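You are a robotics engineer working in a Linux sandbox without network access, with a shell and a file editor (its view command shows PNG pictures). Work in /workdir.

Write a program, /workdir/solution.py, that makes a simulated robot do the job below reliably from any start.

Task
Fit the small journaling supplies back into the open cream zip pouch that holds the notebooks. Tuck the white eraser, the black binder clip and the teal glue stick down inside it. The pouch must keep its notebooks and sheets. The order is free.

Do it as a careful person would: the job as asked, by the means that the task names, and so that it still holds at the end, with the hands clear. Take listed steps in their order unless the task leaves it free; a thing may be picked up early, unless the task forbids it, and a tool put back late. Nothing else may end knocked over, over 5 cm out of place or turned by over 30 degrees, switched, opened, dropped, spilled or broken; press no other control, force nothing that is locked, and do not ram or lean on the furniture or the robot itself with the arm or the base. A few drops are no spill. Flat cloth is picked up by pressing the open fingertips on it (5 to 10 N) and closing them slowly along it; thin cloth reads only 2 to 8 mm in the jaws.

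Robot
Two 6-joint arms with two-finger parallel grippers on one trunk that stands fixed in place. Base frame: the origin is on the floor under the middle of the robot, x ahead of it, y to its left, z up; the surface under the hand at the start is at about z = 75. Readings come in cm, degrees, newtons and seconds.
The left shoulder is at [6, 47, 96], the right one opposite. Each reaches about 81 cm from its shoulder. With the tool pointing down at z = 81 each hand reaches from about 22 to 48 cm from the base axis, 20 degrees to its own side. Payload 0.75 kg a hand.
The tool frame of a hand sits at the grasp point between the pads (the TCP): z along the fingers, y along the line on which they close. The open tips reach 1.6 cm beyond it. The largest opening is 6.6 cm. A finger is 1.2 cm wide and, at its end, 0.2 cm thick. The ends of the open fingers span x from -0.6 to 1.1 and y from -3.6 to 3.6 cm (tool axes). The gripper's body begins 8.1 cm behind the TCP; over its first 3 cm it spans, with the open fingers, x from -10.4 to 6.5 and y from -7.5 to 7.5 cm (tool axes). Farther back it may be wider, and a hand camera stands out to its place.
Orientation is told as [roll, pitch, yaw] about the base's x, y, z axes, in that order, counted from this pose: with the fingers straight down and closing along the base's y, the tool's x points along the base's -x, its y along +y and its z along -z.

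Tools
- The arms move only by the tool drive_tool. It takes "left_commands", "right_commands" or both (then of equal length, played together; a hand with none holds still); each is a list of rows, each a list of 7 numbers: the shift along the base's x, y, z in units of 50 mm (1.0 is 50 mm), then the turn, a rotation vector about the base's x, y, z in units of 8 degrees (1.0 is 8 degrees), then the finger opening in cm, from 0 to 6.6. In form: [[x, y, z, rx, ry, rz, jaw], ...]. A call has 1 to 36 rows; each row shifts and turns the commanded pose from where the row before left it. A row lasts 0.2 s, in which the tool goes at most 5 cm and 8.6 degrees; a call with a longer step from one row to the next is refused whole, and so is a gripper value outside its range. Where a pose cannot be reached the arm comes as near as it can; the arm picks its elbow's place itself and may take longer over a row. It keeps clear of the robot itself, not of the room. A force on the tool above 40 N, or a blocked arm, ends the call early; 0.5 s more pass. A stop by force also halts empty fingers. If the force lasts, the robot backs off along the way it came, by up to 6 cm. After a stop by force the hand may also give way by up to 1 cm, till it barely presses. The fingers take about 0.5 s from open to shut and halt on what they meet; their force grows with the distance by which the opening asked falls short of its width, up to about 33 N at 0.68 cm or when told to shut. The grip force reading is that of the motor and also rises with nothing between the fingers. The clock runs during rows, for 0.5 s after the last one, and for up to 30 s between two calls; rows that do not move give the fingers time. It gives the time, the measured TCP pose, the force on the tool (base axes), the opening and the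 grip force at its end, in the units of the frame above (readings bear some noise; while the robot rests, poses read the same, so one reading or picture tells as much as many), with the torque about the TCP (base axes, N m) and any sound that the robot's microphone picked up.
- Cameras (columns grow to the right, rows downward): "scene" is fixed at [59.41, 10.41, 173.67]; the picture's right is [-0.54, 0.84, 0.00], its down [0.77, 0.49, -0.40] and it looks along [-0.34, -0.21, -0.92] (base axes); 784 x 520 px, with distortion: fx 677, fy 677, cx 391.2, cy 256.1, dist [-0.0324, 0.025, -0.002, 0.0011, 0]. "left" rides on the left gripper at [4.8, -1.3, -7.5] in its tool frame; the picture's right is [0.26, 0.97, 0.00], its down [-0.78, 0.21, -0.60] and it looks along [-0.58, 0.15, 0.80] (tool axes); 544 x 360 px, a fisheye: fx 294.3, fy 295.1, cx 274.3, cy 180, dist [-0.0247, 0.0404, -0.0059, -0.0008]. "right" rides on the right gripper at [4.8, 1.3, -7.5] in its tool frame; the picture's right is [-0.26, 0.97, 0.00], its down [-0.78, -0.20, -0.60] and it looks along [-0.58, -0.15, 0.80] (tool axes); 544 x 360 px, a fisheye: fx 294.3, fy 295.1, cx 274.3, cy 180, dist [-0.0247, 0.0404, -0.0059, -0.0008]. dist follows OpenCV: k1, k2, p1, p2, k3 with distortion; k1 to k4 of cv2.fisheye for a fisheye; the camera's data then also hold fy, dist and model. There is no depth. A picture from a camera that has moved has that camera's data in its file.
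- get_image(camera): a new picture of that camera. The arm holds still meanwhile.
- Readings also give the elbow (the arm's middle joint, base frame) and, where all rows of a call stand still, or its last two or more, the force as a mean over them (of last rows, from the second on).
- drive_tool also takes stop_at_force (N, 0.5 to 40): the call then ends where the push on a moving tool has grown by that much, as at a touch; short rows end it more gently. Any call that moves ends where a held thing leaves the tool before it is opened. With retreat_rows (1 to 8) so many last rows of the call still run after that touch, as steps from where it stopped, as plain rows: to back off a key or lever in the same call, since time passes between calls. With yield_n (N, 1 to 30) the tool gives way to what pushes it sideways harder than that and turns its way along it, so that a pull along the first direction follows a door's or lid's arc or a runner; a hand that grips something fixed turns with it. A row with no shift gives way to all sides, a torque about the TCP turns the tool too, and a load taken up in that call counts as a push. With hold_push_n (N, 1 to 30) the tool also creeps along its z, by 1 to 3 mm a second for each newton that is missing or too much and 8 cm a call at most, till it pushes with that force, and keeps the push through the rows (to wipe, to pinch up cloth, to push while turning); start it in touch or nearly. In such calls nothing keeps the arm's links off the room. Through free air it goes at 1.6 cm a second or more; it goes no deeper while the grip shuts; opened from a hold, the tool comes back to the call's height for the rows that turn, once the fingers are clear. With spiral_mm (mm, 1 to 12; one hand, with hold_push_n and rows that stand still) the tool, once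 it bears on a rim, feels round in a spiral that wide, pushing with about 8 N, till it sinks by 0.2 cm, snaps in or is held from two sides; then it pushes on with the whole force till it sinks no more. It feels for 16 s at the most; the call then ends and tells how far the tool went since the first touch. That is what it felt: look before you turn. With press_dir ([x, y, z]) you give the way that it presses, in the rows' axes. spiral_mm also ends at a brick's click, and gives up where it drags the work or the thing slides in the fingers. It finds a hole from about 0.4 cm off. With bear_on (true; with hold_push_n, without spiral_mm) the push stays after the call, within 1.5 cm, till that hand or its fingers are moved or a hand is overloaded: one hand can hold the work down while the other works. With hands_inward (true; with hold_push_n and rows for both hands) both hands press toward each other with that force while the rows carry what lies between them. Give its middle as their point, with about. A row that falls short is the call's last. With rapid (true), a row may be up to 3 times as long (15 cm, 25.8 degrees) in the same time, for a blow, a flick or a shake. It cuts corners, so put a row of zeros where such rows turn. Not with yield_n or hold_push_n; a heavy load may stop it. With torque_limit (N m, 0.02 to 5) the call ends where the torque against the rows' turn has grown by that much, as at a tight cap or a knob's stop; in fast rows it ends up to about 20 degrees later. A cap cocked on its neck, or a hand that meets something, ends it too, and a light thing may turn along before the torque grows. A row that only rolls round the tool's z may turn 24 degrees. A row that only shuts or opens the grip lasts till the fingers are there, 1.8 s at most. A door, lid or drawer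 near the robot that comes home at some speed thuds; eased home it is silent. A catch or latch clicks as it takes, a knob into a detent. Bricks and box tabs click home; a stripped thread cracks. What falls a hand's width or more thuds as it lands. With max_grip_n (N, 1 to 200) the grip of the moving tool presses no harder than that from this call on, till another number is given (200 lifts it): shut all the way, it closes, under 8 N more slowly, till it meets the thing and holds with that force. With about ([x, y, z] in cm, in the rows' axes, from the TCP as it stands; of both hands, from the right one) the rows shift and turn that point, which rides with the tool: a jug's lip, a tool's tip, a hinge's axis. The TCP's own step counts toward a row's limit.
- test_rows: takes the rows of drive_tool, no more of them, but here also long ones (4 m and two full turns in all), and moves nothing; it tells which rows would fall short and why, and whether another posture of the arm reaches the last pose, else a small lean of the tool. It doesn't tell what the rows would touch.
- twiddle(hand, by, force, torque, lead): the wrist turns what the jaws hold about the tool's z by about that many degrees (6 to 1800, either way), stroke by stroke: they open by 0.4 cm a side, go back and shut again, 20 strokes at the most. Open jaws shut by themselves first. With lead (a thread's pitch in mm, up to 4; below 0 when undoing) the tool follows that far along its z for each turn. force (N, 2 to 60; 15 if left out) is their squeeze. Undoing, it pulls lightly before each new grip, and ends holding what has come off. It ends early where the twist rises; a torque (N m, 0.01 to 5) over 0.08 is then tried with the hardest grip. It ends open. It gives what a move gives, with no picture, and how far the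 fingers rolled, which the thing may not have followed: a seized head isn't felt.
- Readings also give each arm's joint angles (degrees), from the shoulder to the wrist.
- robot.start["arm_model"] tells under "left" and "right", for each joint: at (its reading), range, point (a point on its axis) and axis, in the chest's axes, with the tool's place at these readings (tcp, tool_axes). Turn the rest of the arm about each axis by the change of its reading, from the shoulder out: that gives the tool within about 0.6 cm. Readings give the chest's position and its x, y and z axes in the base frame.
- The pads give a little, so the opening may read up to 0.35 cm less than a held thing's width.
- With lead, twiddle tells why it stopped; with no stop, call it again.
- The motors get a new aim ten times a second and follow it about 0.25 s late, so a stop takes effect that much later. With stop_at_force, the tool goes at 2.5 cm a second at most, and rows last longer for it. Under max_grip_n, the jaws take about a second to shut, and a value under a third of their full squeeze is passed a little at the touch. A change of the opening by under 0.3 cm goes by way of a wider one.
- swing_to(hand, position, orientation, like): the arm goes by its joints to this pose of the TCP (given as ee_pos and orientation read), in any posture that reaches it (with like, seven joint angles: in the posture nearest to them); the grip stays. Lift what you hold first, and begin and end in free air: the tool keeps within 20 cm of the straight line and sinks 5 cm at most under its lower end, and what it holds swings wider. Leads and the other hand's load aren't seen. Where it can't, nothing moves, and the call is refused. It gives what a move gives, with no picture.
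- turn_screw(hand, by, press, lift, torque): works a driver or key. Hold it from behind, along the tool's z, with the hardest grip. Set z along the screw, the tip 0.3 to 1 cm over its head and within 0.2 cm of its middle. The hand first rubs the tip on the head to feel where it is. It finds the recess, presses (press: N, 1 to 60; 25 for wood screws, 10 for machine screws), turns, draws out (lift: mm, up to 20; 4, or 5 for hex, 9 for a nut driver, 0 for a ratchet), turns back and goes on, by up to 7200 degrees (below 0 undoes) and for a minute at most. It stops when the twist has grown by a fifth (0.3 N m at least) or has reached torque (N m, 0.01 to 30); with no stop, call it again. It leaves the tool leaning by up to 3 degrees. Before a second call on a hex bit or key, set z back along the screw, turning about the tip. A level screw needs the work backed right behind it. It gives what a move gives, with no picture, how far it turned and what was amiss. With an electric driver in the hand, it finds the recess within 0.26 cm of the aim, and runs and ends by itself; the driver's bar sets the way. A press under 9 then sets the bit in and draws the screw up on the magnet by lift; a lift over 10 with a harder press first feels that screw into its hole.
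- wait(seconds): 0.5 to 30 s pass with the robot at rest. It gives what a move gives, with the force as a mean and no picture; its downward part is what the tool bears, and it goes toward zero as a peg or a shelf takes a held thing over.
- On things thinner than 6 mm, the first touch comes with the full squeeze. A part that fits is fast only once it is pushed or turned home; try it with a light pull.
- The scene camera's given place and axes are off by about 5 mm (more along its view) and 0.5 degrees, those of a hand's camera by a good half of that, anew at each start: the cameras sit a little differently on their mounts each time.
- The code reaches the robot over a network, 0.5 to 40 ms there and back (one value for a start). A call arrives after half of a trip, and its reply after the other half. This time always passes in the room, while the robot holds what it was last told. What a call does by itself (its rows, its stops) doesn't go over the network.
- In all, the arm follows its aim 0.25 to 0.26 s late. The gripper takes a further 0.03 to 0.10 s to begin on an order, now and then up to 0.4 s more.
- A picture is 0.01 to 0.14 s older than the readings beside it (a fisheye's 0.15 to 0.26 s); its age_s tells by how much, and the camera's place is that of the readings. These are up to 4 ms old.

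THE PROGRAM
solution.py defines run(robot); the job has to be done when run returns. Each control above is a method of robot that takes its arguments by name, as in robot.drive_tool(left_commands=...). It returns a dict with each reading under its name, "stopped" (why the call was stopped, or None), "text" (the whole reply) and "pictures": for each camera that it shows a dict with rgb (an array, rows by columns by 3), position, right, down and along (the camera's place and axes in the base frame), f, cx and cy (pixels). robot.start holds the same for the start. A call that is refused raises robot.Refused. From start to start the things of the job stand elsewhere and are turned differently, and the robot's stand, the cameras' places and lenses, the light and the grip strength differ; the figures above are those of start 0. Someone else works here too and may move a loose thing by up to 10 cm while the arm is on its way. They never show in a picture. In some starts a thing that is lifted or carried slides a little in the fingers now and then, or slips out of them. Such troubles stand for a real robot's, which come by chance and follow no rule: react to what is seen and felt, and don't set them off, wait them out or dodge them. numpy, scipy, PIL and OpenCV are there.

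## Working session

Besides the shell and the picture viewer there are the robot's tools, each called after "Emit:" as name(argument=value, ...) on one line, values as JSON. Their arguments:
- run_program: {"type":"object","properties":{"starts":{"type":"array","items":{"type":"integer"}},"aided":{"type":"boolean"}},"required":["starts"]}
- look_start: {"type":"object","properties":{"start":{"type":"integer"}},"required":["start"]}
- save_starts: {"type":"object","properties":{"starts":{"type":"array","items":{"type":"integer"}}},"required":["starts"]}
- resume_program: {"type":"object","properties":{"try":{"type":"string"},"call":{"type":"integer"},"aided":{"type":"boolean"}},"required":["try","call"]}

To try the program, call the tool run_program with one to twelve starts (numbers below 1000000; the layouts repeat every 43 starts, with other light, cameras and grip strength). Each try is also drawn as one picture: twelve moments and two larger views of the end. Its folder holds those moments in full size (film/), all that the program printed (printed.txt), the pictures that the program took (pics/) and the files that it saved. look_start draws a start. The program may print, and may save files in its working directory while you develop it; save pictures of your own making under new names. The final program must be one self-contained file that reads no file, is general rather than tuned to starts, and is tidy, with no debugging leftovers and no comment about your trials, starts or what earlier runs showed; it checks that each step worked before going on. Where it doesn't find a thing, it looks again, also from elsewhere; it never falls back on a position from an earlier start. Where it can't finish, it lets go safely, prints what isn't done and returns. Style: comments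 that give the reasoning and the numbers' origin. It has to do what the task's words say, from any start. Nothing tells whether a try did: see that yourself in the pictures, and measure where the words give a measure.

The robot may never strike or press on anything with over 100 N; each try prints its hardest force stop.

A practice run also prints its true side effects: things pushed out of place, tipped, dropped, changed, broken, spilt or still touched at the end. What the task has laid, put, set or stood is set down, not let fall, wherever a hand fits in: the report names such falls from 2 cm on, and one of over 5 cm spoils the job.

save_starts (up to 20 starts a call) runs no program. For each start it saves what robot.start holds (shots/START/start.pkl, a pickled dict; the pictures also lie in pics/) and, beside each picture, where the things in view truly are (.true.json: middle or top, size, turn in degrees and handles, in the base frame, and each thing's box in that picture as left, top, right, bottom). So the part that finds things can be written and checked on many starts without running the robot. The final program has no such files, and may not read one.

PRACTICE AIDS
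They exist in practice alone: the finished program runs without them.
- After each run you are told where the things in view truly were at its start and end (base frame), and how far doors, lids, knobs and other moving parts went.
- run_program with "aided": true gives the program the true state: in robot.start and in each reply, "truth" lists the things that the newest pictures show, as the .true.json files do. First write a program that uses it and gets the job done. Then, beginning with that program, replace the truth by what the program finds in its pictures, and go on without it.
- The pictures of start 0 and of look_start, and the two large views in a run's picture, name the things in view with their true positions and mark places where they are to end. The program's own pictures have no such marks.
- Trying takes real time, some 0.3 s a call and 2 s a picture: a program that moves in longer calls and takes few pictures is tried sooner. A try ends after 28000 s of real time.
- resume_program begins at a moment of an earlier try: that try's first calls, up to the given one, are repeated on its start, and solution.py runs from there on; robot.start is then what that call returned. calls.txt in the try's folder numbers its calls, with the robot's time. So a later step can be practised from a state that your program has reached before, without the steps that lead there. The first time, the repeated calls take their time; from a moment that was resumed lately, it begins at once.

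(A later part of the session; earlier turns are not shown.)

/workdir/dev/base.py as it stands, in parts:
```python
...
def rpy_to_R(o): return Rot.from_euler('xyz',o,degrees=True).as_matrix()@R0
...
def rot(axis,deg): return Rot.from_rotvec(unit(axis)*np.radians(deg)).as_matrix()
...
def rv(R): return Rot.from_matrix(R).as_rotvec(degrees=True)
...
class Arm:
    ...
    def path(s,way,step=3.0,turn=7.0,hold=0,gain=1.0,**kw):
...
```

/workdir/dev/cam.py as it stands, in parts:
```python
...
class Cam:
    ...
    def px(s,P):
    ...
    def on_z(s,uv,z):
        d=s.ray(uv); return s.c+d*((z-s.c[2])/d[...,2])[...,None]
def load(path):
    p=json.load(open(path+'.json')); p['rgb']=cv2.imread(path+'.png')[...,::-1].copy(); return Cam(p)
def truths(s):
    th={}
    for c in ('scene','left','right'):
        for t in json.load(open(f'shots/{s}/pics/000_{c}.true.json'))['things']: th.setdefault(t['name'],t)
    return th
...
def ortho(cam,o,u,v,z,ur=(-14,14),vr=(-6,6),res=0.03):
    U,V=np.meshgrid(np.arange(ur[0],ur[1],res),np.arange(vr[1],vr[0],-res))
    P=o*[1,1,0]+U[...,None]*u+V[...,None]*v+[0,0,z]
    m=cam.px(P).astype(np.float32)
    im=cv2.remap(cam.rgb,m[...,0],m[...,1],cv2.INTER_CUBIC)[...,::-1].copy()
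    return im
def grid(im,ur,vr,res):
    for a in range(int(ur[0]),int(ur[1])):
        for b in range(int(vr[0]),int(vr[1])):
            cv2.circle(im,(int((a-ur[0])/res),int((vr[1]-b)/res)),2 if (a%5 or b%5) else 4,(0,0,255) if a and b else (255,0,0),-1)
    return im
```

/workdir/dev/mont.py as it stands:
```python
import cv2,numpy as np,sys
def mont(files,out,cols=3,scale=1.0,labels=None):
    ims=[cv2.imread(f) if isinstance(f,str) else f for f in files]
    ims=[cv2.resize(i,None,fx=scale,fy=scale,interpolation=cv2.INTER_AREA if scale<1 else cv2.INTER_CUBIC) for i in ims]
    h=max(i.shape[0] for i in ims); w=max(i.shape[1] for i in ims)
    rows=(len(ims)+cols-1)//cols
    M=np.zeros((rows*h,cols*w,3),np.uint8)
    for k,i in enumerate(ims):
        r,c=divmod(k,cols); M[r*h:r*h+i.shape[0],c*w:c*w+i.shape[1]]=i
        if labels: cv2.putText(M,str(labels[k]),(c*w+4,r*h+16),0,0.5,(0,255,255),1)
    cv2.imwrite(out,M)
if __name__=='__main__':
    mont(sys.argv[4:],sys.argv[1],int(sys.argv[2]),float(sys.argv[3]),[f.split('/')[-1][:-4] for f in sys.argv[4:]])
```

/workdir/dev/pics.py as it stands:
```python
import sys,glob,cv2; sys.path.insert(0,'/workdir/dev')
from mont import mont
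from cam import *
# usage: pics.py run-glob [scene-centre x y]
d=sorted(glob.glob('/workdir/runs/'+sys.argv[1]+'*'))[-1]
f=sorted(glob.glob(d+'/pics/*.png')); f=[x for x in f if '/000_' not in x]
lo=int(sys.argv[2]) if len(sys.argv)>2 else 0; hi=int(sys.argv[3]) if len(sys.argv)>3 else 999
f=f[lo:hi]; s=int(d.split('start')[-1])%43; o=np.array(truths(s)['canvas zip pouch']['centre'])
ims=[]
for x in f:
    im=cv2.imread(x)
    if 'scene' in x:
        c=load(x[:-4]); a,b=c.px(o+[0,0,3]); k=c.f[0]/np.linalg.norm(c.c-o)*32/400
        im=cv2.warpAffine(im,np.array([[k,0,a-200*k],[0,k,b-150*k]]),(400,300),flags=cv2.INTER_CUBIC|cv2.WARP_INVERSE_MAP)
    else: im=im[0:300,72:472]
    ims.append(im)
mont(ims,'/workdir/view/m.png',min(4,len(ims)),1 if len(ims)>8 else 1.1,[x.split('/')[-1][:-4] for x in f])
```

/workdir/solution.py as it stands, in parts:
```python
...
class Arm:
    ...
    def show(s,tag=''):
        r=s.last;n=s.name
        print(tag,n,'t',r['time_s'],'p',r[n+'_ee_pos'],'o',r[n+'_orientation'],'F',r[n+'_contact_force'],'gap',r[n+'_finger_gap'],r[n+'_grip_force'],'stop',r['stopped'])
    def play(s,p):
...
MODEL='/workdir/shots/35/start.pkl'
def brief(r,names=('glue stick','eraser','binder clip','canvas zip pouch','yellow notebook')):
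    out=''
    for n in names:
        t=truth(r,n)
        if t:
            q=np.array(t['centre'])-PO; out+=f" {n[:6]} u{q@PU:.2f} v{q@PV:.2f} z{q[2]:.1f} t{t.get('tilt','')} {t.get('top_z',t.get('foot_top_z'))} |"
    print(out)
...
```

View /workdir/view/m.png

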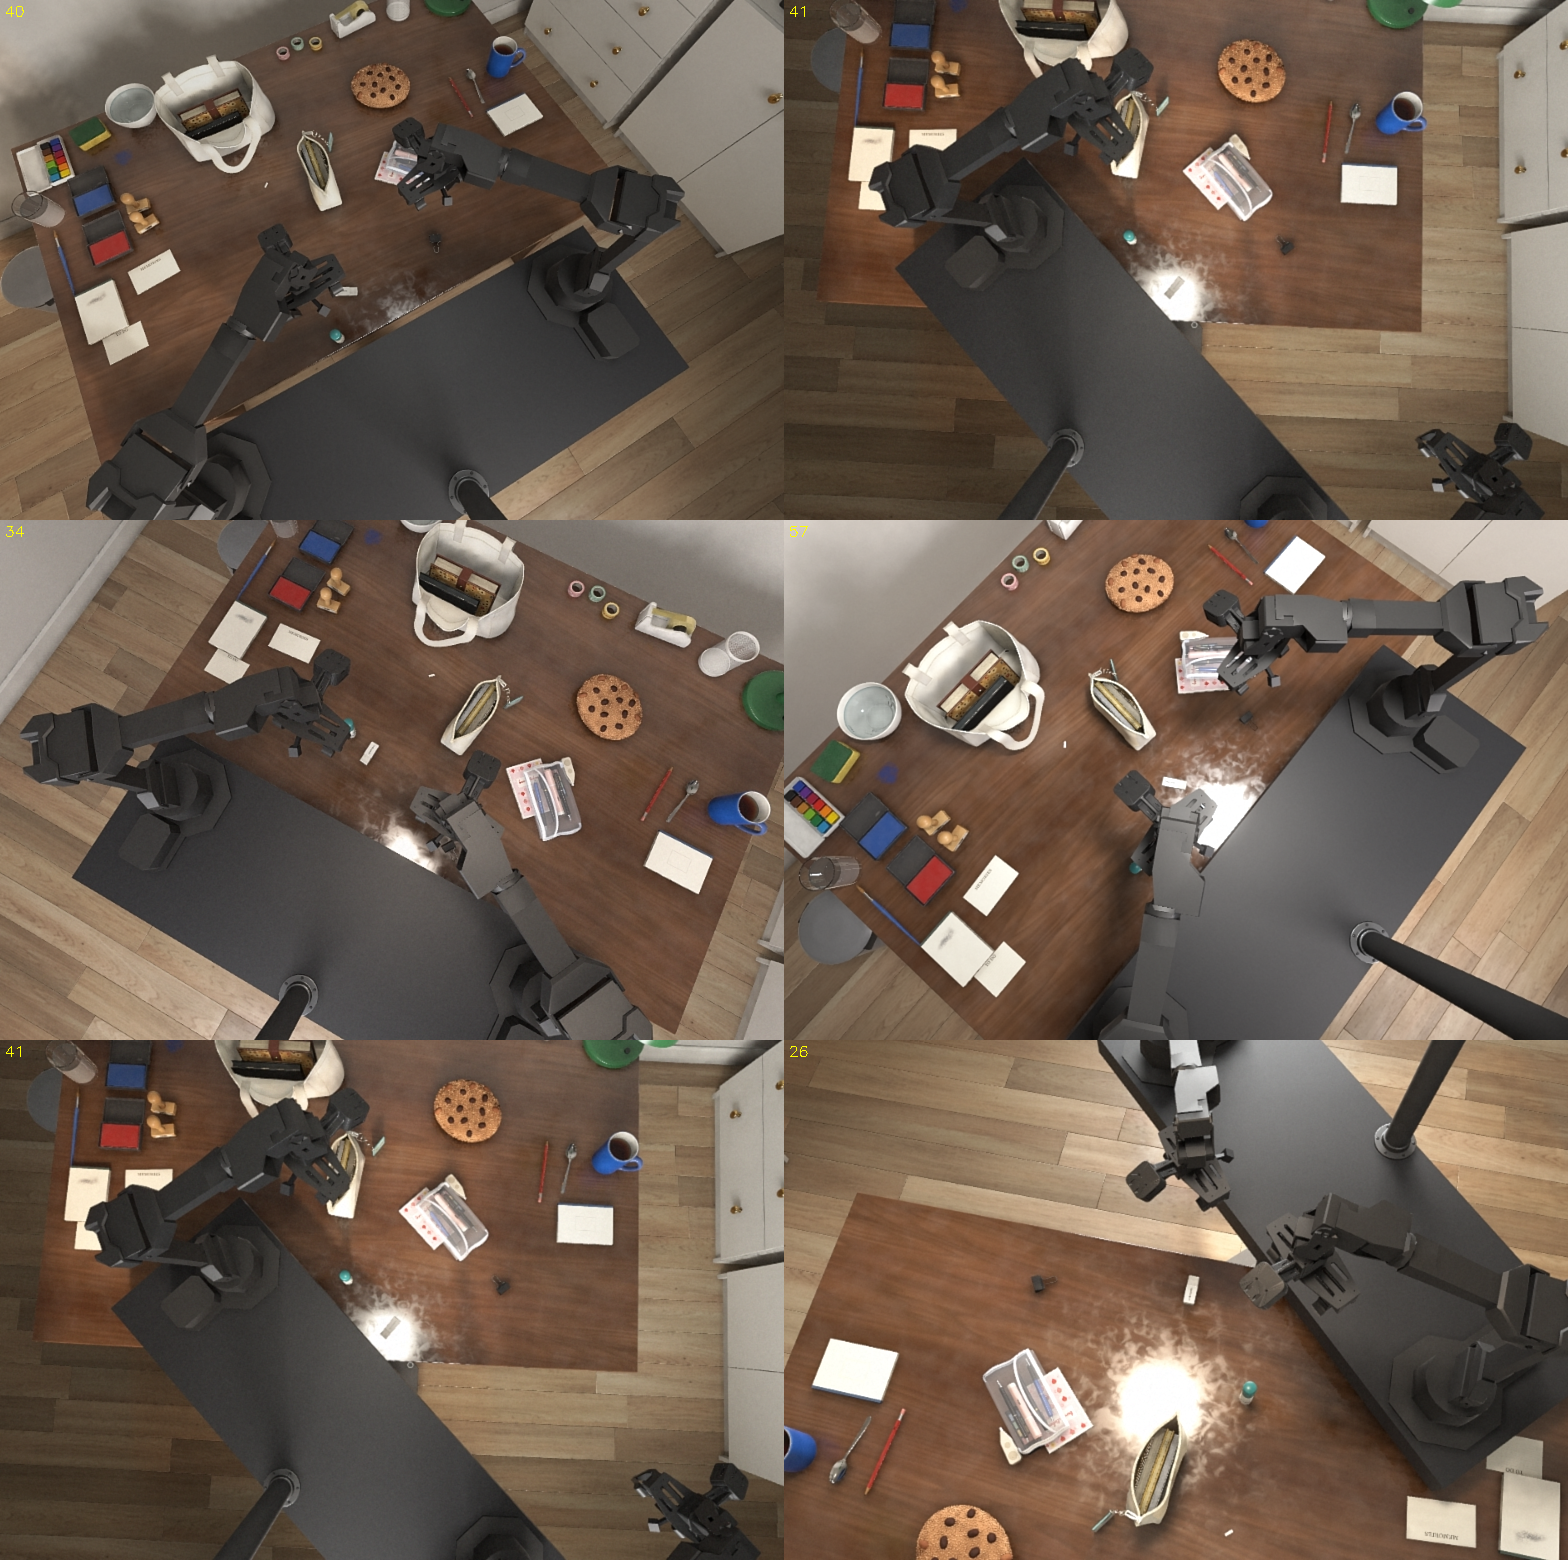

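```bash
cd /workdir; python - <<'E'
import sys; sys.path.insert(0,'dev')
from base import *
from cam import *
np.set_printoptions(precision=2,suppress=True,linewidth=200)
Y=[0,1,0]
for s in list(range(0,60,6))+[26,35,41]:
    st=pickle.load(open(f'shots/{s}/start.pkl','rb'))
    out=f"{s} {st['chest position']} {np.array(st['chest axes'])[0]}"
    for n,sg in (('left',-1),('right',1)):
        m=st['arm_model'][n]; P=np.array(m['point']); q=np.array(st[n+'_joint angles'])[[0,1,3,4,5,6]]
        L1=np.linalg.norm(P[3]-P[1]); L2=np.linalg.norm(P[5]-P[3]); L3=np.linalg.norm(m['tcp']-P[5])
        off=np.degrees(np.arccos((P[3]-P[1])[2]/L1))*np.sign((P[3]-P[1])@(rot(Z,sg*q[0])[:,0]))-m['at'][1]
        A=rot(Z,sg*q[0]); F=A@rot(Y,q[1]+q[2]); R=F@rot(Z,sg*q[3])@rot(Y,q[4])@rot(Z,sg*q[5])
        p=P[1]+np.array(st['chest position'])+L1*(A@rot(Y,q[1]+off))[:,2]+L2*F[:,2]+L3*R[:,2]
        out+=f" | {q.round()} {L1:.2f} {L2:.2f} {L3:.2f} {off:.2f} {p-st[n+'_ee_pos']} {np.linalg.norm(rv(R@rpy_to_R(st[n+'_orientation']).T)):.2f}"
    print(out)
print(st['arm_model']['left']['axis'],st['arm_model']['left']['range'],st['arm_model']['left']['point'][:2])
# platform and pole from two views
for s,pts in ((40,[(586,227),(689,368),(467,486)]),(34,[(73,875-520),(296,992-520)]),(57,[(1386-784,646-520),(1524-784,747-520),(1367-784,942-520)])):
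    c=load(f'shots/{s}/pics/000_scene'); print(s,c.c)
    for z in (76,80,84): print(z,c.on_z(np.array(pts,float),z)[:,:2].ravel())
E
```

```text
0 [-0.02, -0.01, 96.0] [ 1. -0.  0.] | [ 61.  22.  58.   0. 100.  61.] 30.59 30.00 19.97 11.23 [-0.03  0.   -0.03] 0.13 | [50.  7. 80.  0. 93. 50.] 30.59 30.00 19.98 11.22 [-0.02  0.01  0.  ] 0.10
6 [0.01, 0.01, 96.01] [1. 0. 0.] | [51. 12. 74. -0. 95. 51.] 30.59 30.00 19.97 11.21 [-0.02  0.02 -0.04] 0.15 | [60. 12. 74.  0. 95. 60.] 30.59 29.99 19.97 11.23 [ 0.01 -0.01  0.01] 0.06
12 [0.0, 0.0, 96.0] [ 1. -0.  0.] | [50.  5. 76.  0. 99. 50.] 30.58 30.00 19.98 11.23 [-0.02 -0.01  0.  ] 0.03 | [60. 13. 72.  0. 95. 60.] 30.59 30.00 19.97 11.23 [ 0.02 -0.   -0.05] 0.14
18 [0.03, 0.0, 95.99] [ 1. -0.  0.] | [50.  7. 80.  0. 93. 50.] 30.58 30.00 19.97 11.22 [0.06 0.03 0.01] 0.04 | [61. 20. 62.  0. 99. 61.] 30.59 30.00 19.97 11.22 [0.05 0.01 0.03] 0.10
24 [-0.01, -0.0, 96.01] [ 1. -0.  0.] | [ 60.  11.  66.   0. 104.  60.] 30.58 30.00 19.97 11.22 [0.02 0.03 0.03] 0.08 | [60. 13. 72.  0. 96. 60.] 30.58 30.00 19.97 11.22 [-0.04 -0.02  0.01] 0.05
30 [0.0, -0.02, 95.99] [ 1. -0.  0.] | [40.  3. 85.  0. 92. 40.] 30.59 30.00 19.97 11.23 [-0.05 -0.03 -0.04] 0.13 | [60. 17. 67.  0. 97. 60.] 30.58 30.00 19.97 11.24 [-0.01 -0.04  0.02] 0.12
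36 [0.0, 0.01, 96.0] [1. 0. 0.] | [38. -6. 91.  0. 96. 37.] 30.59 29.99 19.97 11.23 [-0.   -0.04  0.03] 0.09 | [ 61.  25.  49.   0. 107.  61.] 30.58 30.00 19.98 11.23 [-0.02  0.03 -0.01] 0.11
42 [-0.01, -0.01, 95.98] [1. 0. 0.] | [51. 13. 73.  0. 95. 51.] 30.59 30.00 19.98 11.23 [-0.06  0.   -0.04] 0.14 | [51. 13. 72.  0. 95. 51.] 30.58 30.01 19.97 11.22 [-0.03  0.01 -0.04] 0.02
48 [0.0, 0.0, 96.0] [1. 0. 0.] | [ 63.  33.  41.   0. 107.  62.] 30.59 30.01 19.97 11.23 [-0.    0.02 -0.02] 0.18 | [39.  0. 83.  0. 97. 38.] 30.59 30.00 19.97 11.23 [ 0.   -0.03  0.01] 0.13
54 [0.02, -0.0, 95.99] [ 1. -0.  0.] | [ 50.   5.  70.   0. 106.  49.] 30.59 30.00 19.97 11.22 [-0.02  0.03 -0.  ] 0.12 | [ 62.  30.  46.   0. 105.  62.] 30.59 30.00 19.98 11.23 [ 0.06  0.01 -0.02] 0.03
26 [0.01, 0.0, 95.99] [1. 0. 0.] | [ 49.  -4.  77.   0. 108.  49.] 30.58 30.00 19.97 11.23 [-0.04  0.   -0.01] 0.11 | [ 62.  30.  45.   0. 105.  62.] 30.58 30.00 19.97 11.23 [-0.02  0.01  0.03] 0.07
35 [0.02, -0.0, 96.0] [1. 0. 0.] | [  8. -12.  79.  -0. 113.   8.] 30.58 30.00 19.98 11.24 [ 0.03  0.01 -0.02] 0.09 | [ 0. -4. 99.  0. 85.  0.] 30.59 30.00 19.97 11.23 [ 0.01 -0.02  0.  ] 0.14
41 [-0.02, -0.0, 96.01] [1. 0. 0.] | [ 20. -13.  79.   0. 114.  20.] 30.59 30.00 19.98 11.23 [-0.01 -0.03  0.01] 0.11 | [-0. -4. 99. -0. 85.  0.] 30.58 30.00 19.97 11.23 [-0.05 -0.    0.02] 0.10
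[[0.0, 0.0, -1.0], [0.3398, 0.9405, 0.0], [0.0, 0.0, 0.0], [0.3398, 0.9405, 0.0], [-0.8598, 0.3107, -0.4052], [0.3404, 0.9403, -0.0014], [0.0084, -0.0015, 1.0]] [[-175.0, 175.0], [-104.0, 70.0], [0.0, 0.0], [2.0, 178.0], [-175.0, 175.0], [-105.0, 126.0], [-175.0, 175.0]] [[6.0, 47.0, -4.8], [6.0, 47.0, 0.0]]
40 [  7.27   3.1  179.31]
76 [ 17.44 -66.82 -26.95 -65.75 -21.84  -1.24]
80 [ 17.05 -64.11 -25.62 -63.09 -20.71  -1.07]
84 [ 16.65 -61.4  -24.3  -60.42 -19.58  -0.9 ]
34 [ 19.05  -1.53 179.18]
76 [-26.44  65.67 -23.67   1.91]
80 [-24.67  63.07 -22.01   1.78]
84 [-22.91  60.46 -20.36   1.65]
57 [ 26.41  10.57 178.13]
76 [ 16.04 -66.29 -27.71 -66.03 -24.18  -0.68]
80 [ 16.44 -63.28 -25.59 -63.03 -22.19  -0.24]
84 [ 16.85 -60.27 -23.47 -60.03 -20.21   0.2 ]
```

```bash
cd /workdir; ls runs/010_start0/pics | grep png | tr '\n' ' '; python dev/pics.py 010
```

```text
000_left.png 000_right.png 000_scene.png 003_right.png 007_right.png 010_right.png 014_right.png 019_right.png 023_right.png 027_right.png 
```

View /workdir/view/m.png

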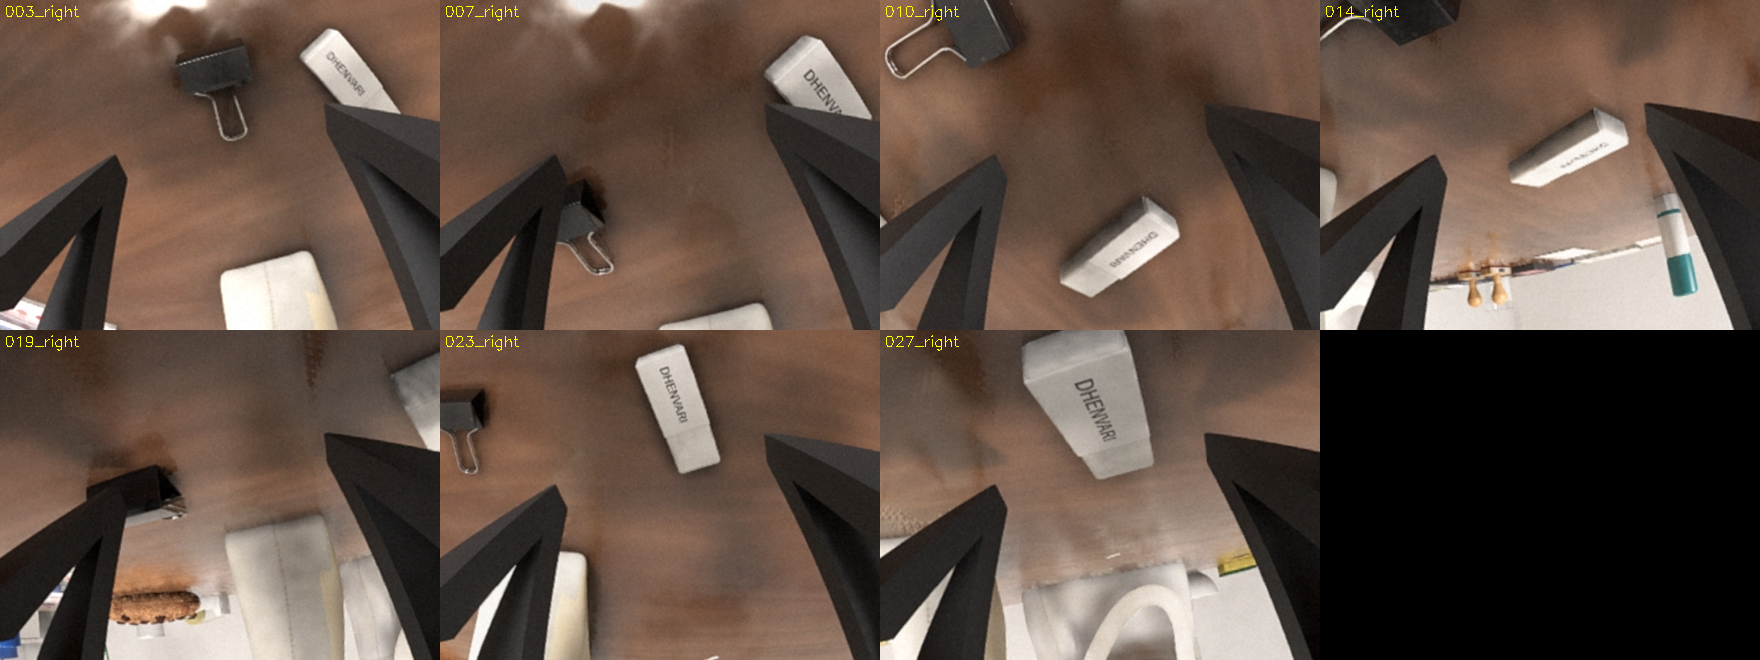

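```bash
cd /workdir; python - <<'E'
import sys; sys.path.insert(0,'dev')
from base import *
from cam import *; from mont import mont
ims=[];lab=[]
for s in range(60):
    st=pickle.load(open(f'shots/{s}/start.pkl','rb')); c=load(f'shots/{s}/pics/000_scene')
    for n in ('left','right'):
        p=np.array(st[n+'_ee_pos']); R=rpy_to_R(st[n+'_orientation'])
        d=(c.c-p)[:2]; px=c.px(p+[0,0,10])
        if not(90<px[0]<690 and 90<px[1]<430): continue
        ims.append((np.linalg.norm(d),s,n,c,p,R,d))
ims.sort(key=lambda t:t[0]); out=[]
for _,s,n,c,p,R,d in ims[:4]:
    z=p[2]+11
    out.append(grid(ortho(c,p,R[:,0]*[1,1,0],R[:,1]*[1,1,0],z,(-16,12),(-12,12),.06),(-16,12),(-12,12),.06)); lab.append(f'{s} {n} {d.round()}')
for _,s,n,c,p,R,d in ims[-4:]:
    a,b=c.px(p+[0,0,10]); k=c.f[0]/np.linalg.norm(c.c-p)*.09
    im=cv2.warpAffine(c.rgb[...,::-1],np.array([[k,0,a-233*k],[0,k,b-200*k]]),(467,400),flags=cv2.INTER_CUBIC|cv2.WARP_INVERSE_MAP)
    out.append(im); lab.append(f'{s} {n} {d.round()}')
out=[np.clip(255*(o/255.)**.6,0,255).astype(np.uint8) for o in out]
mont(out,'view/m.png',4,1,lab)
E
```

```text
(no output)
```

View /workdir/view/m.png

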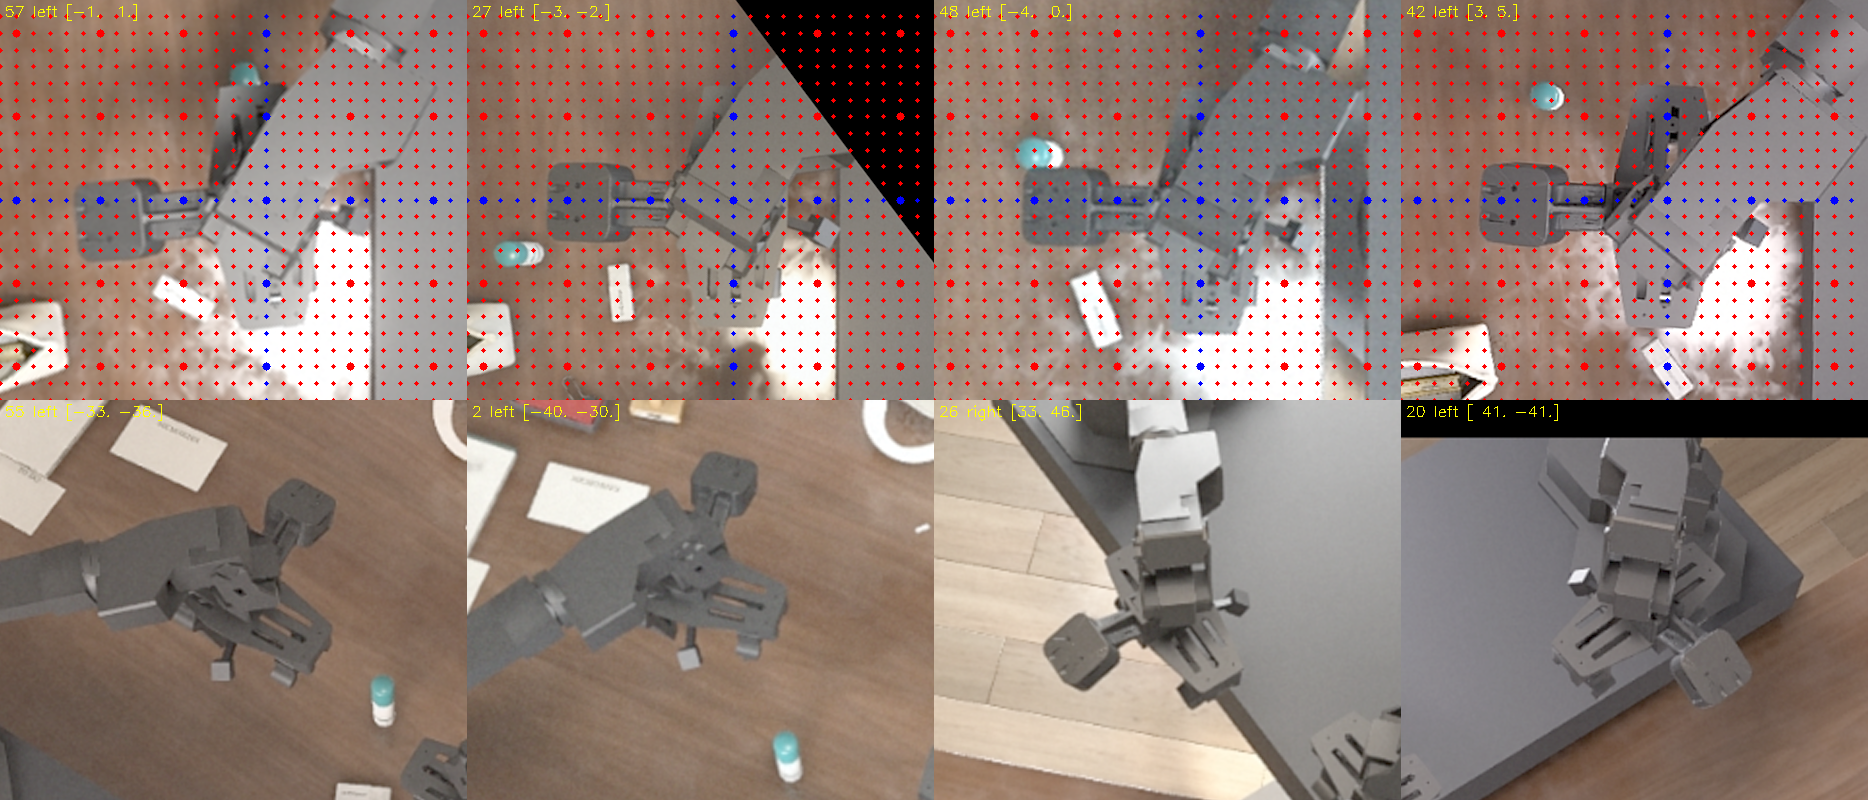

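```bash
mkdir -p /workdir/parts; cd /workdir; cat > parts/10_geometry.py <<'E'
import cv2
import numpy as np
from scipy.ndimage import map_coordinates
from scipy.optimize import least_squares
from scipy.spatial.transform import Rotation

# ---------------------------------------------------------------- geometry (cm, degrees)

AHEAD, LEFT, UP = np.eye(3)
FINGERS_DOWN = np.diag([-1.0, 1.0, -1.0])    # the tool's axes at orientation [0, 0, 0]
TABLE = 75.0


def turn(vector):
    """Rotation matrix of a rotation vector in degrees."""
    return cv2.Rodrigues(np.radians(np.asarray(vector, float)))[0]


def turn_between(old, new):
    return Rotation.from_matrix(new @ old.T).as_rotvec(degrees=True)


def level(heading):
    return turn(UP * heading) @ AHEAD


def bearing(vector):
    return np.degrees(np.arctan2(vector[1], vector[0]))


def wrap(angle):
    return (angle + 180) % 360 - 180


def at_height(point, z):
    return np.array([point[0], point[1], z])


def hand_axes(heading, tilt=0, camera_up=False):
    """Fingers leaning by tilt from straight down toward the heading, closing level.

    The hand's camera is then on the underside; half a roll brings it to the top."""
    return turn(UP * heading) @ turn(-LEFT * tilt) @ FINGERS_DOWN @ turn(UP * 180 * camera_up)


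class Pose:
    """Where a rigid thing is: its origin and its axes (columns) in the base frame."""

    def __init__(self, origin, axes):
        self.origin, self.axes = np.asarray(origin, float), axes

    @classmethod
    def upright(cls, origin, heading):
        return cls(origin, turn(UP * heading))

    @property
    def heading(self):
        return bearing(self.axes[:, 0])

    def place(self, points):
        return np.asarray(points, float) @ self.axes.T + self.origin

    def local(self, points):
        return (np.asarray(points, float) - self.origin) @ self.axes

    def inverse(self):
        return Pose(self.local(np.zeros(3)), self.axes.T)

    def shifted(self, shift):
        return Pose(self.origin + shift, self.axes)

    def __matmul__(self, other):
        return Pose(self.place(other.origin), self.axes @ other.axes)


def grid_points(xs, ys, zs):
    return np.array([(x, y, z) for x in xs for y in ys for z in zs], float)


class Block:
    """An upright box that the hand has to keep clear of."""

    def __init__(self, pose, low, high):
        self.pose, self.low, self.high = pose, np.array(low, float), np.array(high, float)

    def distance(self, points):
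        local = self.pose.local(points)
        outside = np.maximum(self.low - local, local - self.high)
        return (np.linalg.norm(np.maximum(outside, 0), axis=-1) + np.minimum(outside.max(-1), 0)).min()


# The plate that carries the two arms, as the scene camera shows it.
PLATFORM = Block(Pose.upright([0, 0, 0], 0), [-25, -62, 0], [17, 62, 83.3])

E
cat > parts/20_arm.py <<'E'

# ---------------------------------------------------------------- the arms

OPEN = 6.6
# The hand's body in tool axes is a cross: the finger rail, a big bracket toward -x, the camera
# toward +x, and the wrist behind them. Extents from the robot's data sheet and the scene picture.
HAND_BODY = np.vstack([
    grid_points([-3.5, 0, 3], np.linspace(-7.5, 7.5, 9), [-8.1, -11]),
    grid_points([-10.4, -8, -6], [-2.6, 0, 2.6], [-8.6, -12]),
    grid_points([4, 6.4], [-2.4, 0, 2.4], [-7.2, -9]),
    grid_points([-3.5, 0, 3.5], [-3.5, 0, 3.5], [-15, -20])])


def finger_points(gap):
    """Outline of the two fingers, which thicken from 0.2 cm at the tip to 4 cm at the rail."""
    return np.array([(x, side * y, 1.6 - 9.7 * t) for t in np.linspace(0, 1, 8) for side in (-1, 1)
                     for y in (gap / 2, gap / 2 + 0.2 + 4 * t) for x in (-0.6 - t, 1.1 + t)])


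class Arm:
    """One arm: closed-form kinematics, and moves that make up for its soft, sticking joints."""

    JOINTS = [0, 1, 3, 4, 5, 6]    # of the seven readings, the third is no real joint
    # Folded over the robot's own plate: out of the scene camera's view and of the other arm's way.
    PARKED = np.array([100.0, -32, 118, 0, 94, 0])

    def __init__(self, robot, name):
        self.robot, self.name = robot, name
        self.side = 1 if name == "left" else -1
        model = robot.start["arm_model"][name]
        _, shoulder, _, elbow, _, wrist, _ = np.array(model["point"])
        self.shoulder = shoulder + robot.start["chest position"]
        self.upper, self.fore = np.linalg.norm(elbow - shoulder), np.linalg.norm(wrist - elbow)
        self.hand = np.linalg.norm(model["tcp"] - wrist)
        outward = level(-self.side * model["at"][0])
        self.crank = bearing([(elbow - shoulder)[2], (elbow - shoulder) @ outward]) - model["at"][1]
        self.limits = np.array(model["range"])[self.JOINTS].T
        self.jaw = OPEN
        self.read(robot.start)
        self.commanded, self.lead = self.pose, np.zeros(6)

    def forward(self, q):
        base = turn(-UP * self.side * q[0])
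        fore = base @ turn(LEFT * (q[1] + q[2]))
        axes = fore @ turn(-UP * self.side * q[3]) @ turn(LEFT * q[4]) @ turn(-UP * self.side * q[5])
        upper = base @ turn(LEFT * (q[1] + self.crank))
        return Pose(self.shoulder + self.upper * upper[:, 2] + self.fore * fore[:, 2] + self.hand * axes[:, 2], axes)

    def inverse(self, pose):
        """Joint angles with the elbow up and the wrist bent forward; an arm too short stretches."""
        wrist = pose.origin - self.hand * pose.axes[:, 2] - self.shoulder
        cosine = (wrist @ wrist - self.upper ** 2 - self.fore ** 2) / (2 * self.upper * self.fore)
        bend = np.arccos(np.clip(cosine, -1, 1))
        upper = (bearing([wrist[2], np.hypot(*wrist[:2])])
                 - bearing([self.upper + self.fore * np.cos(bend), self.fore * np.sin(bend)]))
        fore = upper + np.degrees(bend)
        rest = (turn(UP * bearing(wrist)) @ turn(LEFT * fore)).T @ pose.axes
        return np.array([-self.side * bearing(wrist), upper - self.crank, fore - upper + self.crank,
                         -self.side * bearing(rest[:, 2]), np.degrees(np.arccos(np.clip(rest[2, 2], -1, 1))),
                         -self.side * bearing([-rest[2, 0], rest[2, 1]])])

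    def ease(self, pose):
        """Degrees left before a joint limit, a straight elbow or a straight wrist; below 0 out of reach."""
        q = self.inverse(pose)
        return min((q - self.limits[0]).min() - 3, (self.limits[1] - q).min() - 3, q[2] - self.crank - 12, q[4] - 10)

    def read(self, reply):
        self.reply = reply
        axes = Rotation.from_euler("xyz", reply[self.name + "_orientation"], degrees=True).as_matrix()
        self.pose = Pose(reply[self.name + "_ee_pos"], axes @ FINGERS_DOWN)
        self.q = self.inverse(self.pose)
        self.gap = reply[self.name + "_finger_gap"]

    def play(self, pose):
        """How far each joint trails its command while it moves: friction, more with a long lever."""
        lever = (np.hypot(*(pose.origin - self.shoulder)[:2]) - 50) / 20
        return np.array([0.19, 1.15 + 0.3 * lever, 0.58 + 0.1 * lever, 0.2, 0.28, 0.24])

    def rows_to(self, pose):
        """Rows of drive_tool (5 cm, 8 degrees a unit) that take the command on to this pose."""
        shift, spin = pose.origin - self.commanded.origin, turn_between(self.commanded.axes, pose.axes)
        count = int(max(1, np.ceil(np.linalg.norm(shift) / 4.9), np.ceil(np.linalg.norm(spin) / 8.4)))
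        self.commanded = pose
        return [[*map(float, shift / 5 / count), *map(float, spin / 8 / count), float(self.jaw)]] * count

    def drive(self, rows, **options):
        for first in range(0, len(rows), 36):
            self.read(self.robot.drive_tool(**{self.name + "_commands": rows[first:first + 36]}, **options))
            if self.reply["stopped"]:    # a stop resets the command to where the tool is
                self.commanded, self.lead = self.pose, np.zeros(6)
                return False
        return True

    def follow(self, path):
        """Go through these joint angles, each joint commanded ahead by its play. False if stopped."""
        model = self.forward(self.q + self.lead)
        # What the command holds beyond the play is the sag under gravity: keep it.
        sag, twist = self.commanded.origin - model.origin, model.axes.T @ self.commanded.axes
        start, last, lead, run, rows = self.q, self.q, self.lead, np.zeros(6), []
        for q in [*path, path[-1]]:
            step, last = q - last, q
            run = np.where(run * step >= 0, run + step, step)
            lead = np.where(np.abs(run) > 0.05, np.sign(run) * self.play(self.forward(q)), lead)
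            ahead = self.forward(q + lead)
            rows += self.rows_to(Pose(ahead.origin + sag, ahead.axes @ twist))
        if not self.drive(rows):
            return False
        play = self.play(self.pose)
        self.lead = np.where(np.abs(self.q - start) > 0.25, np.sign(lead) * play,
                             np.clip(lead + last - self.q, -play, play))
        return True

    def line(self, *goals, step=3.0):
        """Straight lines through the goals, step cm in each row of 0.2 s."""
        path, here = [], self.pose
        for goal in goals:
            shift, spin = goal.origin - here.origin, turn_between(here.axes, goal.axes)
            count = int(max(1, np.ceil(np.linalg.norm(shift) / step), np.ceil(np.linalg.norm(spin) / 7)))
            path += [self.inverse(Pose(here.origin + shift * k / count, turn(spin * k / count) @ here.axes))
                     for k in range(1, count + 1)]
            here = goal
        return self.follow(path)

    def miss(self, goal):
        return np.linalg.norm(self.pose.origin - goal.origin)

    def settle(self, goal, within=0.2, tries=3, step=3.0):
        """A line in free air, repeated till the reading agrees."""
        for _ in range(tries):
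            if not self.line(goal, step=step) or self.miss(goal) < within:
                break

    def joint_path(self, goal):
        """Even steps in joint space, each short enough for one row."""
        probe = [self.forward(q) for q in np.linspace(self.q, goal, 13)]
        rows = np.cumsum([0] + [max(np.linalg.norm(b.origin - a.origin) / 4.2,
                                    np.linalg.norm(turn_between(a.axes, b.axes)) / 7.6, 1e-3)
                                for a, b in zip(probe, probe[1:])])
        shares = np.interp(np.linspace(0, rows[-1], int(rows[-1]) + 2)[1:], rows, np.linspace(0, 1, 13))
        return [self.q + (goal - self.q) * share for share in shares]

    def swing(self, goal, floor):
        """Through joint space to these angles, the way arched so that the hand stays above floor."""
        outline = np.vstack([HAND_BODY, finger_points(self.jaw)])
        path = self.joint_path(goal)
        for index, q in enumerate(path[:-1]):
            pose = self.forward(q)
            lack = floor - pose.place(outline)[:, 2].min()
            if lack > 0:    # raise it by the shoulder joint alone, which cannot run into a limit of the wrist
                path[index] = q - np.array([0, np.degrees(lack / np.hypot(*(pose.origin - self.shoulder)[:2])), 0, 0, 0, 0])
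        return self.follow(path)

    def set_jaws(self, opening):
        self.jaw = opening
        return self.drive(self.rows_to(self.commanded))

E
cat > dev/aid.py <<'E'

def truth(r,name):
    for t in r.get('truth',[]):
        if t['name']==name: return t
def true_pouch(P):
    k=np.array(P['corners']); return Pose.upright(at_height(P['centre'],0),bearing(k[0]-k[1]+k[3]-k[2]))
def brief(r,PF,names=('glue stick','eraser','binder clip','canvas zip pouch')):
    out=''
    for n in names:
        t=truth(r,n)
        if t:
            q=PF.local(t['centre'])
            if abs(q[0])>15 or abs(q[1])>8: continue
            out+=f" {n[:2]} {q[0]:.1f},{q[1]:.1f},{q[2]:.1f} t{t.get('tilt','')} {t.get('top_z',t.get('foot_top_z'))} |"
    return out
E
cat > dev/exp1.py <<'E'
G,ER,CL='glue stick','eraser','binder clip'
def run(robot):
    arms=[Arm(robot,'left'),Arm(robot,'right')]
    for a in arms: a.swing(a.PARKED,100)
    known={}
    def look(c):
        r=robot.get_image(camera=c)
        for t in r['truth']: known[t['name']]=t
        return r
    for t in robot.start['truth']: known[t['name']]=t
    look('scene'); PF=true_pouch(known['canvas zip pouch'])
    def pose_of(n):
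        t=known[n]; return Pose.upright(at_height(t['centre'],75),t['yaw']+(90 if n==CL else 0))
    def blocks(n):
        B=[PLATFORM,Block(PF,[-11.5,-3.8,75],[11,3.8,88])]
        for m,h in ((G,(1.3,1.3,9.7)),(ER,(3.1,1.1,1.2)),(CL,(2.7,1.6,1.7))):
            if m!=n and abs(PF.local(known[m]['centre'])[1])+max(0,abs(PF.local(known[m]['centre'])[0])-11)>3.5: B.append(Block(pose_of(m),[-h[0],-h[1],0],h))
        return B
    def clear(p,B):
        pts=p.place(np.vstack([HAND_BODY,finger_points(6)])); return min(b.distance(pts) for b in B)
    def insert_axes(a,n):
        best=None
        for hd in range(20,80,5):
            for tilt in (45,50,55,60):
                R=hand_axes(PF.heading-a.side*hd,tilt,True); back=level(PF.heading-a.side*hd)*(0 if n==G else -1.7)
                e=min(a.ease(Pose(PF.place([u,v,z])+back,R)) for u,v,z in ((-5.5,0,99),(-5.5,0,92),(-8.4,0,87)))
                c=-min(e,12)*3+abs(hd-50)*.3+abs(tilt-50)
                if e>0 and (best is None or c<best[0]): best=(c,hd,tilt,R)
        return best
    def grasps(n,P,tilted,A):
        out=[]; B=blocks(n)
        for a in A:
            if n==G:
                ia=insert_axes(a,n); tilt=ia[2] if tilted else 40
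                C=[(Pose(P.origin+UP*9.3,hand_axes(h,tilt,True)),h) for h in range(-180,180,10)]
            elif tilted: C=[(Pose(P.origin-level(h)*(3.05 if n==ER else 2.65)+UP*2.0,hand_axes(h,40)),h) for h in ([P.heading,P.heading+180] if n==ER else [P.heading])]
            else: C=[(Pose(P.origin-level(P.heading)*(0 if n==ER else 1.8)+UP*1.75,hand_axes(h,t)),h) for h in (P.heading,P.heading+180) for t in (0,15)]
            for p,h in C:
                e=min(a.ease(p),a.ease(p.shifted(UP*9)),a.ease(Pose(at_height(p.origin,97),p.axes))+8); c=min(clear(p,B),clear(p.shifted(UP*5),B))
                if e>0 and c>.5: out.append((min(e,25)+5*min(c,2.5)-(.05*abs(wrap(h-bearing(p.origin-a.shoulder)))),a,p))
        return sorted(out,key=lambda t:-t[0])
    def up(a,z=97):
        g=Pose(at_height(a.pose.origin,z),a.pose.axes)
        while a.ease(g)<-8: g=g.shifted(-UP)
        a.line(g)
    def go(a,p,floor=91):
        for b in arms:
            if b is not a and np.abs(b.q-b.PARKED).max()>5: b.swing(b.PARKED,92)
        a.swing(a.inverse(p),floor)
    def take(n,a,p):
        P=pose_of(n); a.jaw=6.2; go(a,Pose(at_height(p.origin,96),p.axes)); a.line(p.shifted(UP*5)); look(a.name); a.line(p.shifted(UP*2))
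        look(a.name); a.settle(p,tries=2,within=.3); look(a.name)
        if np.linalg.norm(pose_of(n).origin-P.origin)>1: print('moved'); up(a); return False
        a.set_jaws(0); print('take',n,a.name,'gap',a.gap,a.reply['time_s']); look(a.name)
        if a.gap<1: a.set_jaws(6.2); up(a); return False
        return True
    for n in (G,ER,CL):
        A=[a for a in arms if insert_axes(a,n)]
        for k in range(5):
            look('scene'); g=grasps(n,pose_of(n),True,A)
            if g:
                _,a,p=g[0]
                if take(n,a,p): break
                continue
            g=grasps(n,pose_of(n),False,arms); _,a,p=g[0]; rel=pose_of(n).inverse()@p; opts=[]
            for x in (30,36,42):
                for y in range(-24,25,8):
                    for h in range(-90,91,30):
                        S=Pose.upright([x,y,75],h); q=S@rel; gg=grasps(n,S,True,A)
                        if gg and min(a.ease(q),a.ease(q.shifted(UP*10)))>5 and clear(q,blocks(n))>2: opts.append((gg[0][0]-.1*np.linalg.norm(S.origin-p.origin),q))
            q=max(opts,key=lambda t:t[0])[1]
            if take(n,a,p):
                up(a,95); go(a,Pose(at_height(q.origin,95),q.axes)); a.line(q.shifted(UP*2)); a.line(q,step=1); a.set_jaws(6); up(a); print('relayed')
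        else: print('no grasp'); return
        up(a); _,hd,tilt,R=insert_axes(a,n); s=a.side; h=level(PF.heading-s*hd)
        p=Pose(PF.place([-5.5,0.2,100 if n==G else 97])-h*(0 if n==G else 1.7),R); go(a,p,92); a.settle(p,tries=1)
        t=truth(look(a.name),n) or truth(look('scene'),n); L={G:9.7,ER:6.2,CL:5.3}[n]
        print(n,a.name,hd,tilt,a.q.round(),t['size'],t['yaw'],t['tilt'],t['foot_top_z'])
        foot=at_height(np.array(t['centre'])+(0 if n==G else h*L/2*np.sin(np.radians(tilt-50))),t['foot_top_z'][0]); off=a.pose.origin-foot; print('off',(off@h).round(1),off[2].round(1))
        def put(u,v,z,tries=1,step=.5):
            g=Pose(PF.place([u,v,z])+off,R); a.settle(g,tries=tries,step=step); b=brief(look(a.name),PF); look('scene')
            print((u,v,z),PF.local(PF.origin+a.pose.origin-g.origin).round(1),'Fz',a.reply[a.name+'_contact_force'][2],b)
            return a.pose.origin[2]-g.origin[2]
        put(-5.5,.2,86.9,2,1.5); put(-8.7 if n==G else -8.4,.2,86.8)
        if n==G:
            if put(-8.7,.2,84)<.9: put(-8.6,.2,79)
        else:
            put(-8.4,.2,85.8); put(-8.2,s*2.4+.1,85.8)
            if put(-8.2,s*2.4+.1,84)<.9 and put(-8.2,s*2.3+.1,82.5)<.9: put(-8.1,s*2.2+.1,87.2-L)
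        a.set_jaws(a.gap+.8); a.line(a.pose.shifted(-2*R[:,2]+UP),a.pose.shifted(-3*R[:,2]+5*UP),step=1); print('END',brief(look(a.name),PF),brief(look('scene'),PF),a.reply['time_s'])
E
cat parts/10_geometry.py parts/20_arm.py dev/aid.py dev/exp1.py > solution.py
cat > dev/fake.py <<'E'
"dry run without physics: checks for crashes and unreachable rows"
import sys,pickle,json,runpy,copy,numpy as np,time
sys.path.insert(0,'/workdir/dev')
from cam import truths
S=runpy.run_path('/workdir/solution.py'); 
from scipy.spatial.transform import Rotation as Rot
class Fake:
    class Refused(Exception): pass
    def __init__(s,k):
        s.start=pickle.load(open(f'/workdir/shots/{k}/start.pkl','rb')); s.T=truths(k); s.start['truth']=list(s.T.values()); s.r=dict(s.start); s.held={}; s.r['stopped']=None
    def pose(s,n): return S['Pose'](s.r[n+'_ee_pos'],Rot.from_euler('xyz',s.r[n+'_orientation'],degrees=True).as_matrix()@S['FINGERS_DOWN'])
    def drive_tool(s,**kw):
        s.r=dict(s.r)
        for n in ('left','right'):
            rows=kw.get(n+'_commands')
            if not rows: continue
            assert len(rows)<=36; p=s.pose(n); A=S['Arm'](s,n)
            for r in rows:
                r=np.array(r); assert np.linalg.norm(r[:3])<=1 and np.linalg.norm(r[3:6])<=8.6/8 and 0<=r[6]<=6.6
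                p=S['Pose'](p.origin+5*r[:3],S['turn'](8*r[3:6])@p.axes)
                if A.ease(p)<-11: print('   HARD',n,A.inverse(p).round())
            s.r[n+'_ee_pos']=list(p.origin); s.r[n+'_orientation']=list(Rot.from_matrix(p.axes@S['FINGERS_DOWN'].T).as_euler('xyz',degrees=True))
            if r[6]==0 and n not in s.held:
                m=min(('glue stick','eraser','binder clip'),key=lambda m:np.linalg.norm(np.array(s.T[m]['centre'])-p.origin)); t=s.T[m]
                s.held[n]=m,p.inverse()@S['Pose'].upright(t['centre'],t['yaw'])
            if n in s.held:
                m,rel=s.held[n]; q=p@rel; s.T[m]=dict(s.T[m],centre=list(q.origin),yaw=q.heading,foot_top_z=[q.origin[2]-max(s.T[m]['size'])/2,0])
                if r[6]>0: del s.held[n]
            s.r[n+'_finger_gap']=r[6] or 2.2
        s.r['time_s']+=.2*len(rows)+.5
        return s.r
    def get_image(s,camera): return {'truth':list(s.T.values())}
for k in sys.argv[1:]:
    t=time.time(); print('==',k); S['run'](Fake(int(k))); print('cpu',time.time()-t)
E
python dev/fake.py 7 31 35 41 38 5 2>&1 | grep -v '^(' | cut -c1-150
```

```text
== 7
Traceback (most recent call last):
  File "/workdir/dev/fake.py", line 34, in <module>
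    t=time.time(); print('==',k); S['run'](Fake(int(k))); print('cpu',time.time()-t)
                                  ~~~~~~~~^^^^^^^^^^^^^^
  File "/workdir/solution.py", line 269, in run
    for a in arms: a.swing(a.PARKED,100)
                   ~~~~~~~^^^^^^^^^^^^^^
  File "/workdir/solution.py", line 245, in swing
    return self.follow(path)
           ~~~~~~~~~~~^^^^^^
  File "/workdir/solution.py", line 200, in follow
    if not self.drive(rows):
           ~~~~~~~~~~^^^^^^
  File "/workdir/solution.py", line 182, in drive
    self.read(self.robot.drive_tool(**{self.name + "_commands": rows[first:first + 36]}, **options))
              ~~~~~~~~~~~~~~~~~~~~~^^^^^^^^^^^^^^^^^^^^^^^^^^^^^^^^^^^^^^^^^^^^^^^^^^^^^^^^^^^^^^^^
  File "/workdir/dev/fake.py", line 30, in drive_tool
    s.r['time_s']+=.2*len(rows)+.5
                      ~~~^^^^^^
TypeError: object of type 'NoneType' has no len()
```

```bash
cd /workdir; sed -i "s/s.r\['time_s'\]+=.2\*len(rows)+.5/s.r['time_s']=round(s.r['time_s']+.2*len(kw.get('left_commands') or kw['right_commands'])+.5,1)/" dev/fake.py; sed -i "s/^from scipy.spatial.transform import Rotation as Rot/from scipy.spatial.transform import Rotation as Rot\nS['Arm'].play=lambda s,p: np.zeros(6)/" dev/fake.py; python dev/fake.py $(seq 0 42) 2>&1 | grep -v '^(' | grep -v '^off' | cut -c1-70 | grep -E '==|HARD|relayed|Error|no grasp|take' | sed 's/gap.*//' | tr '\n' ' ' | sed 's/==/\n==/g'
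```

```text
== 0 take glue stick right  take eraser right  relayed take eraser right  take binder clip right  
== 1 take glue stick left      t=time.time(); print('
==',k); S['run'](Fake(int(k))); print('cpu', IndexError: list index out of range 
```

```bash
cd /workdir; sed -i "s/t=time.time(); print('==',k); S\['run'\](Fake(int(k))); print('cpu',time.time()-t)/t=time.time(); print('==',k)\n    try: S['run'](Fake(int(k)))\n    except Exception as e: import traceback; print('Error',repr(e),traceback.extract_tb(e.__traceback__)[-1].lineno)\n    print('cpu',round(time.time()-t,1))/" dev/fake.py; python dev/fake.py $(seq 0 42) 2>&1 | grep -v '^(' | grep -v '^off' | cut -c1-70 | grep -E '==|HARD|relayed|Error|no grasp|take' | sed 's/gap.*//; s/take //; s/ stick//; s/binder //' | tr '\n' ' ' | sed 's/==/\n==/g'
```

```text
== 0 glue right  eraser right  relayed eraser right  clip right  
== 1 glue left  Error IndexError('list index out of range') 330 
== 2 glue left  Error IndexError('list index out of range') 330 
== 3 glue left  eraser right  clip right  
== 4 glue left  Error IndexError('list index out of range') 330 
== 5 glue right  eraser right  clip right  relayed clip right  
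== 6 glue left  Error IndexError('list index out of range') 330 
== 7 glue left  eraser right  clip right  
== 8 glue left  eraser left  clip right  relayed clip right  
== 9 glue left  eraser left  clip right  
== 10 glue left  eraser right  Error IndexError('list index out of range') 330 
== 11 glue left  eraser left  clip left  relayed clip left  
== 12 glue left  eraser right  clip left  
== 13 glue left  eraser right  clip right  relayed clip right  
== 14 glue left  eraser right  clip right  
== 15 glue left  eraser right  clip right  
== 16 glue left  eraser left  clip right  relayed clip right  
== 17 glue left  eraser right  clip right  relayed clip right  
== 18 glue left  eraser left  clip left  
== 19 glue left  eraser left  clip left  relayed clip left  
== 20 glue left  eraser left  clip right  
== 21 glue left  eraser right  clip right  relayed clip right  
== 22 glue left  eraser right  relayed eraser right  clip left  
== 23 glue left  eraser left  clip right  
== 24 glue left  eraser left  clip right  
== 25 glue left  eraser left  clip left  
== 26 glue left  eraser left  Error IndexError('list index out of range') 330 
== 27 glue left  eraser left  clip right  
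== 28 glue left  eraser left  clip right  relayed clip right  
== 29 glue left  eraser left  clip right  relayed clip right  
== 30 glue left  eraser left  clip right  
== 31 glue left  eraser right  clip right  relayed clip right  
== 32 glue right  eraser right  clip right  
== 33 glue right  eraser right  clip right  relayed clip right  
== 34 glue left  eraser left  clip left  
== 35 glue left  eraser left  clip left  relayed clip left  
== 36 glue left  eraser left  clip left  
== 37 glue left  eraser left  clip right  
== 38 glue left  eraser left  clip right  
== 39 glue left  eraser left  clip right  relayed clip right  
== 40 glue right  eraser left  clip right  
== 41 glue left  eraser left  Error IndexError('list index out of range') 330 
== 42 glue left  eraser left  clip right  
```

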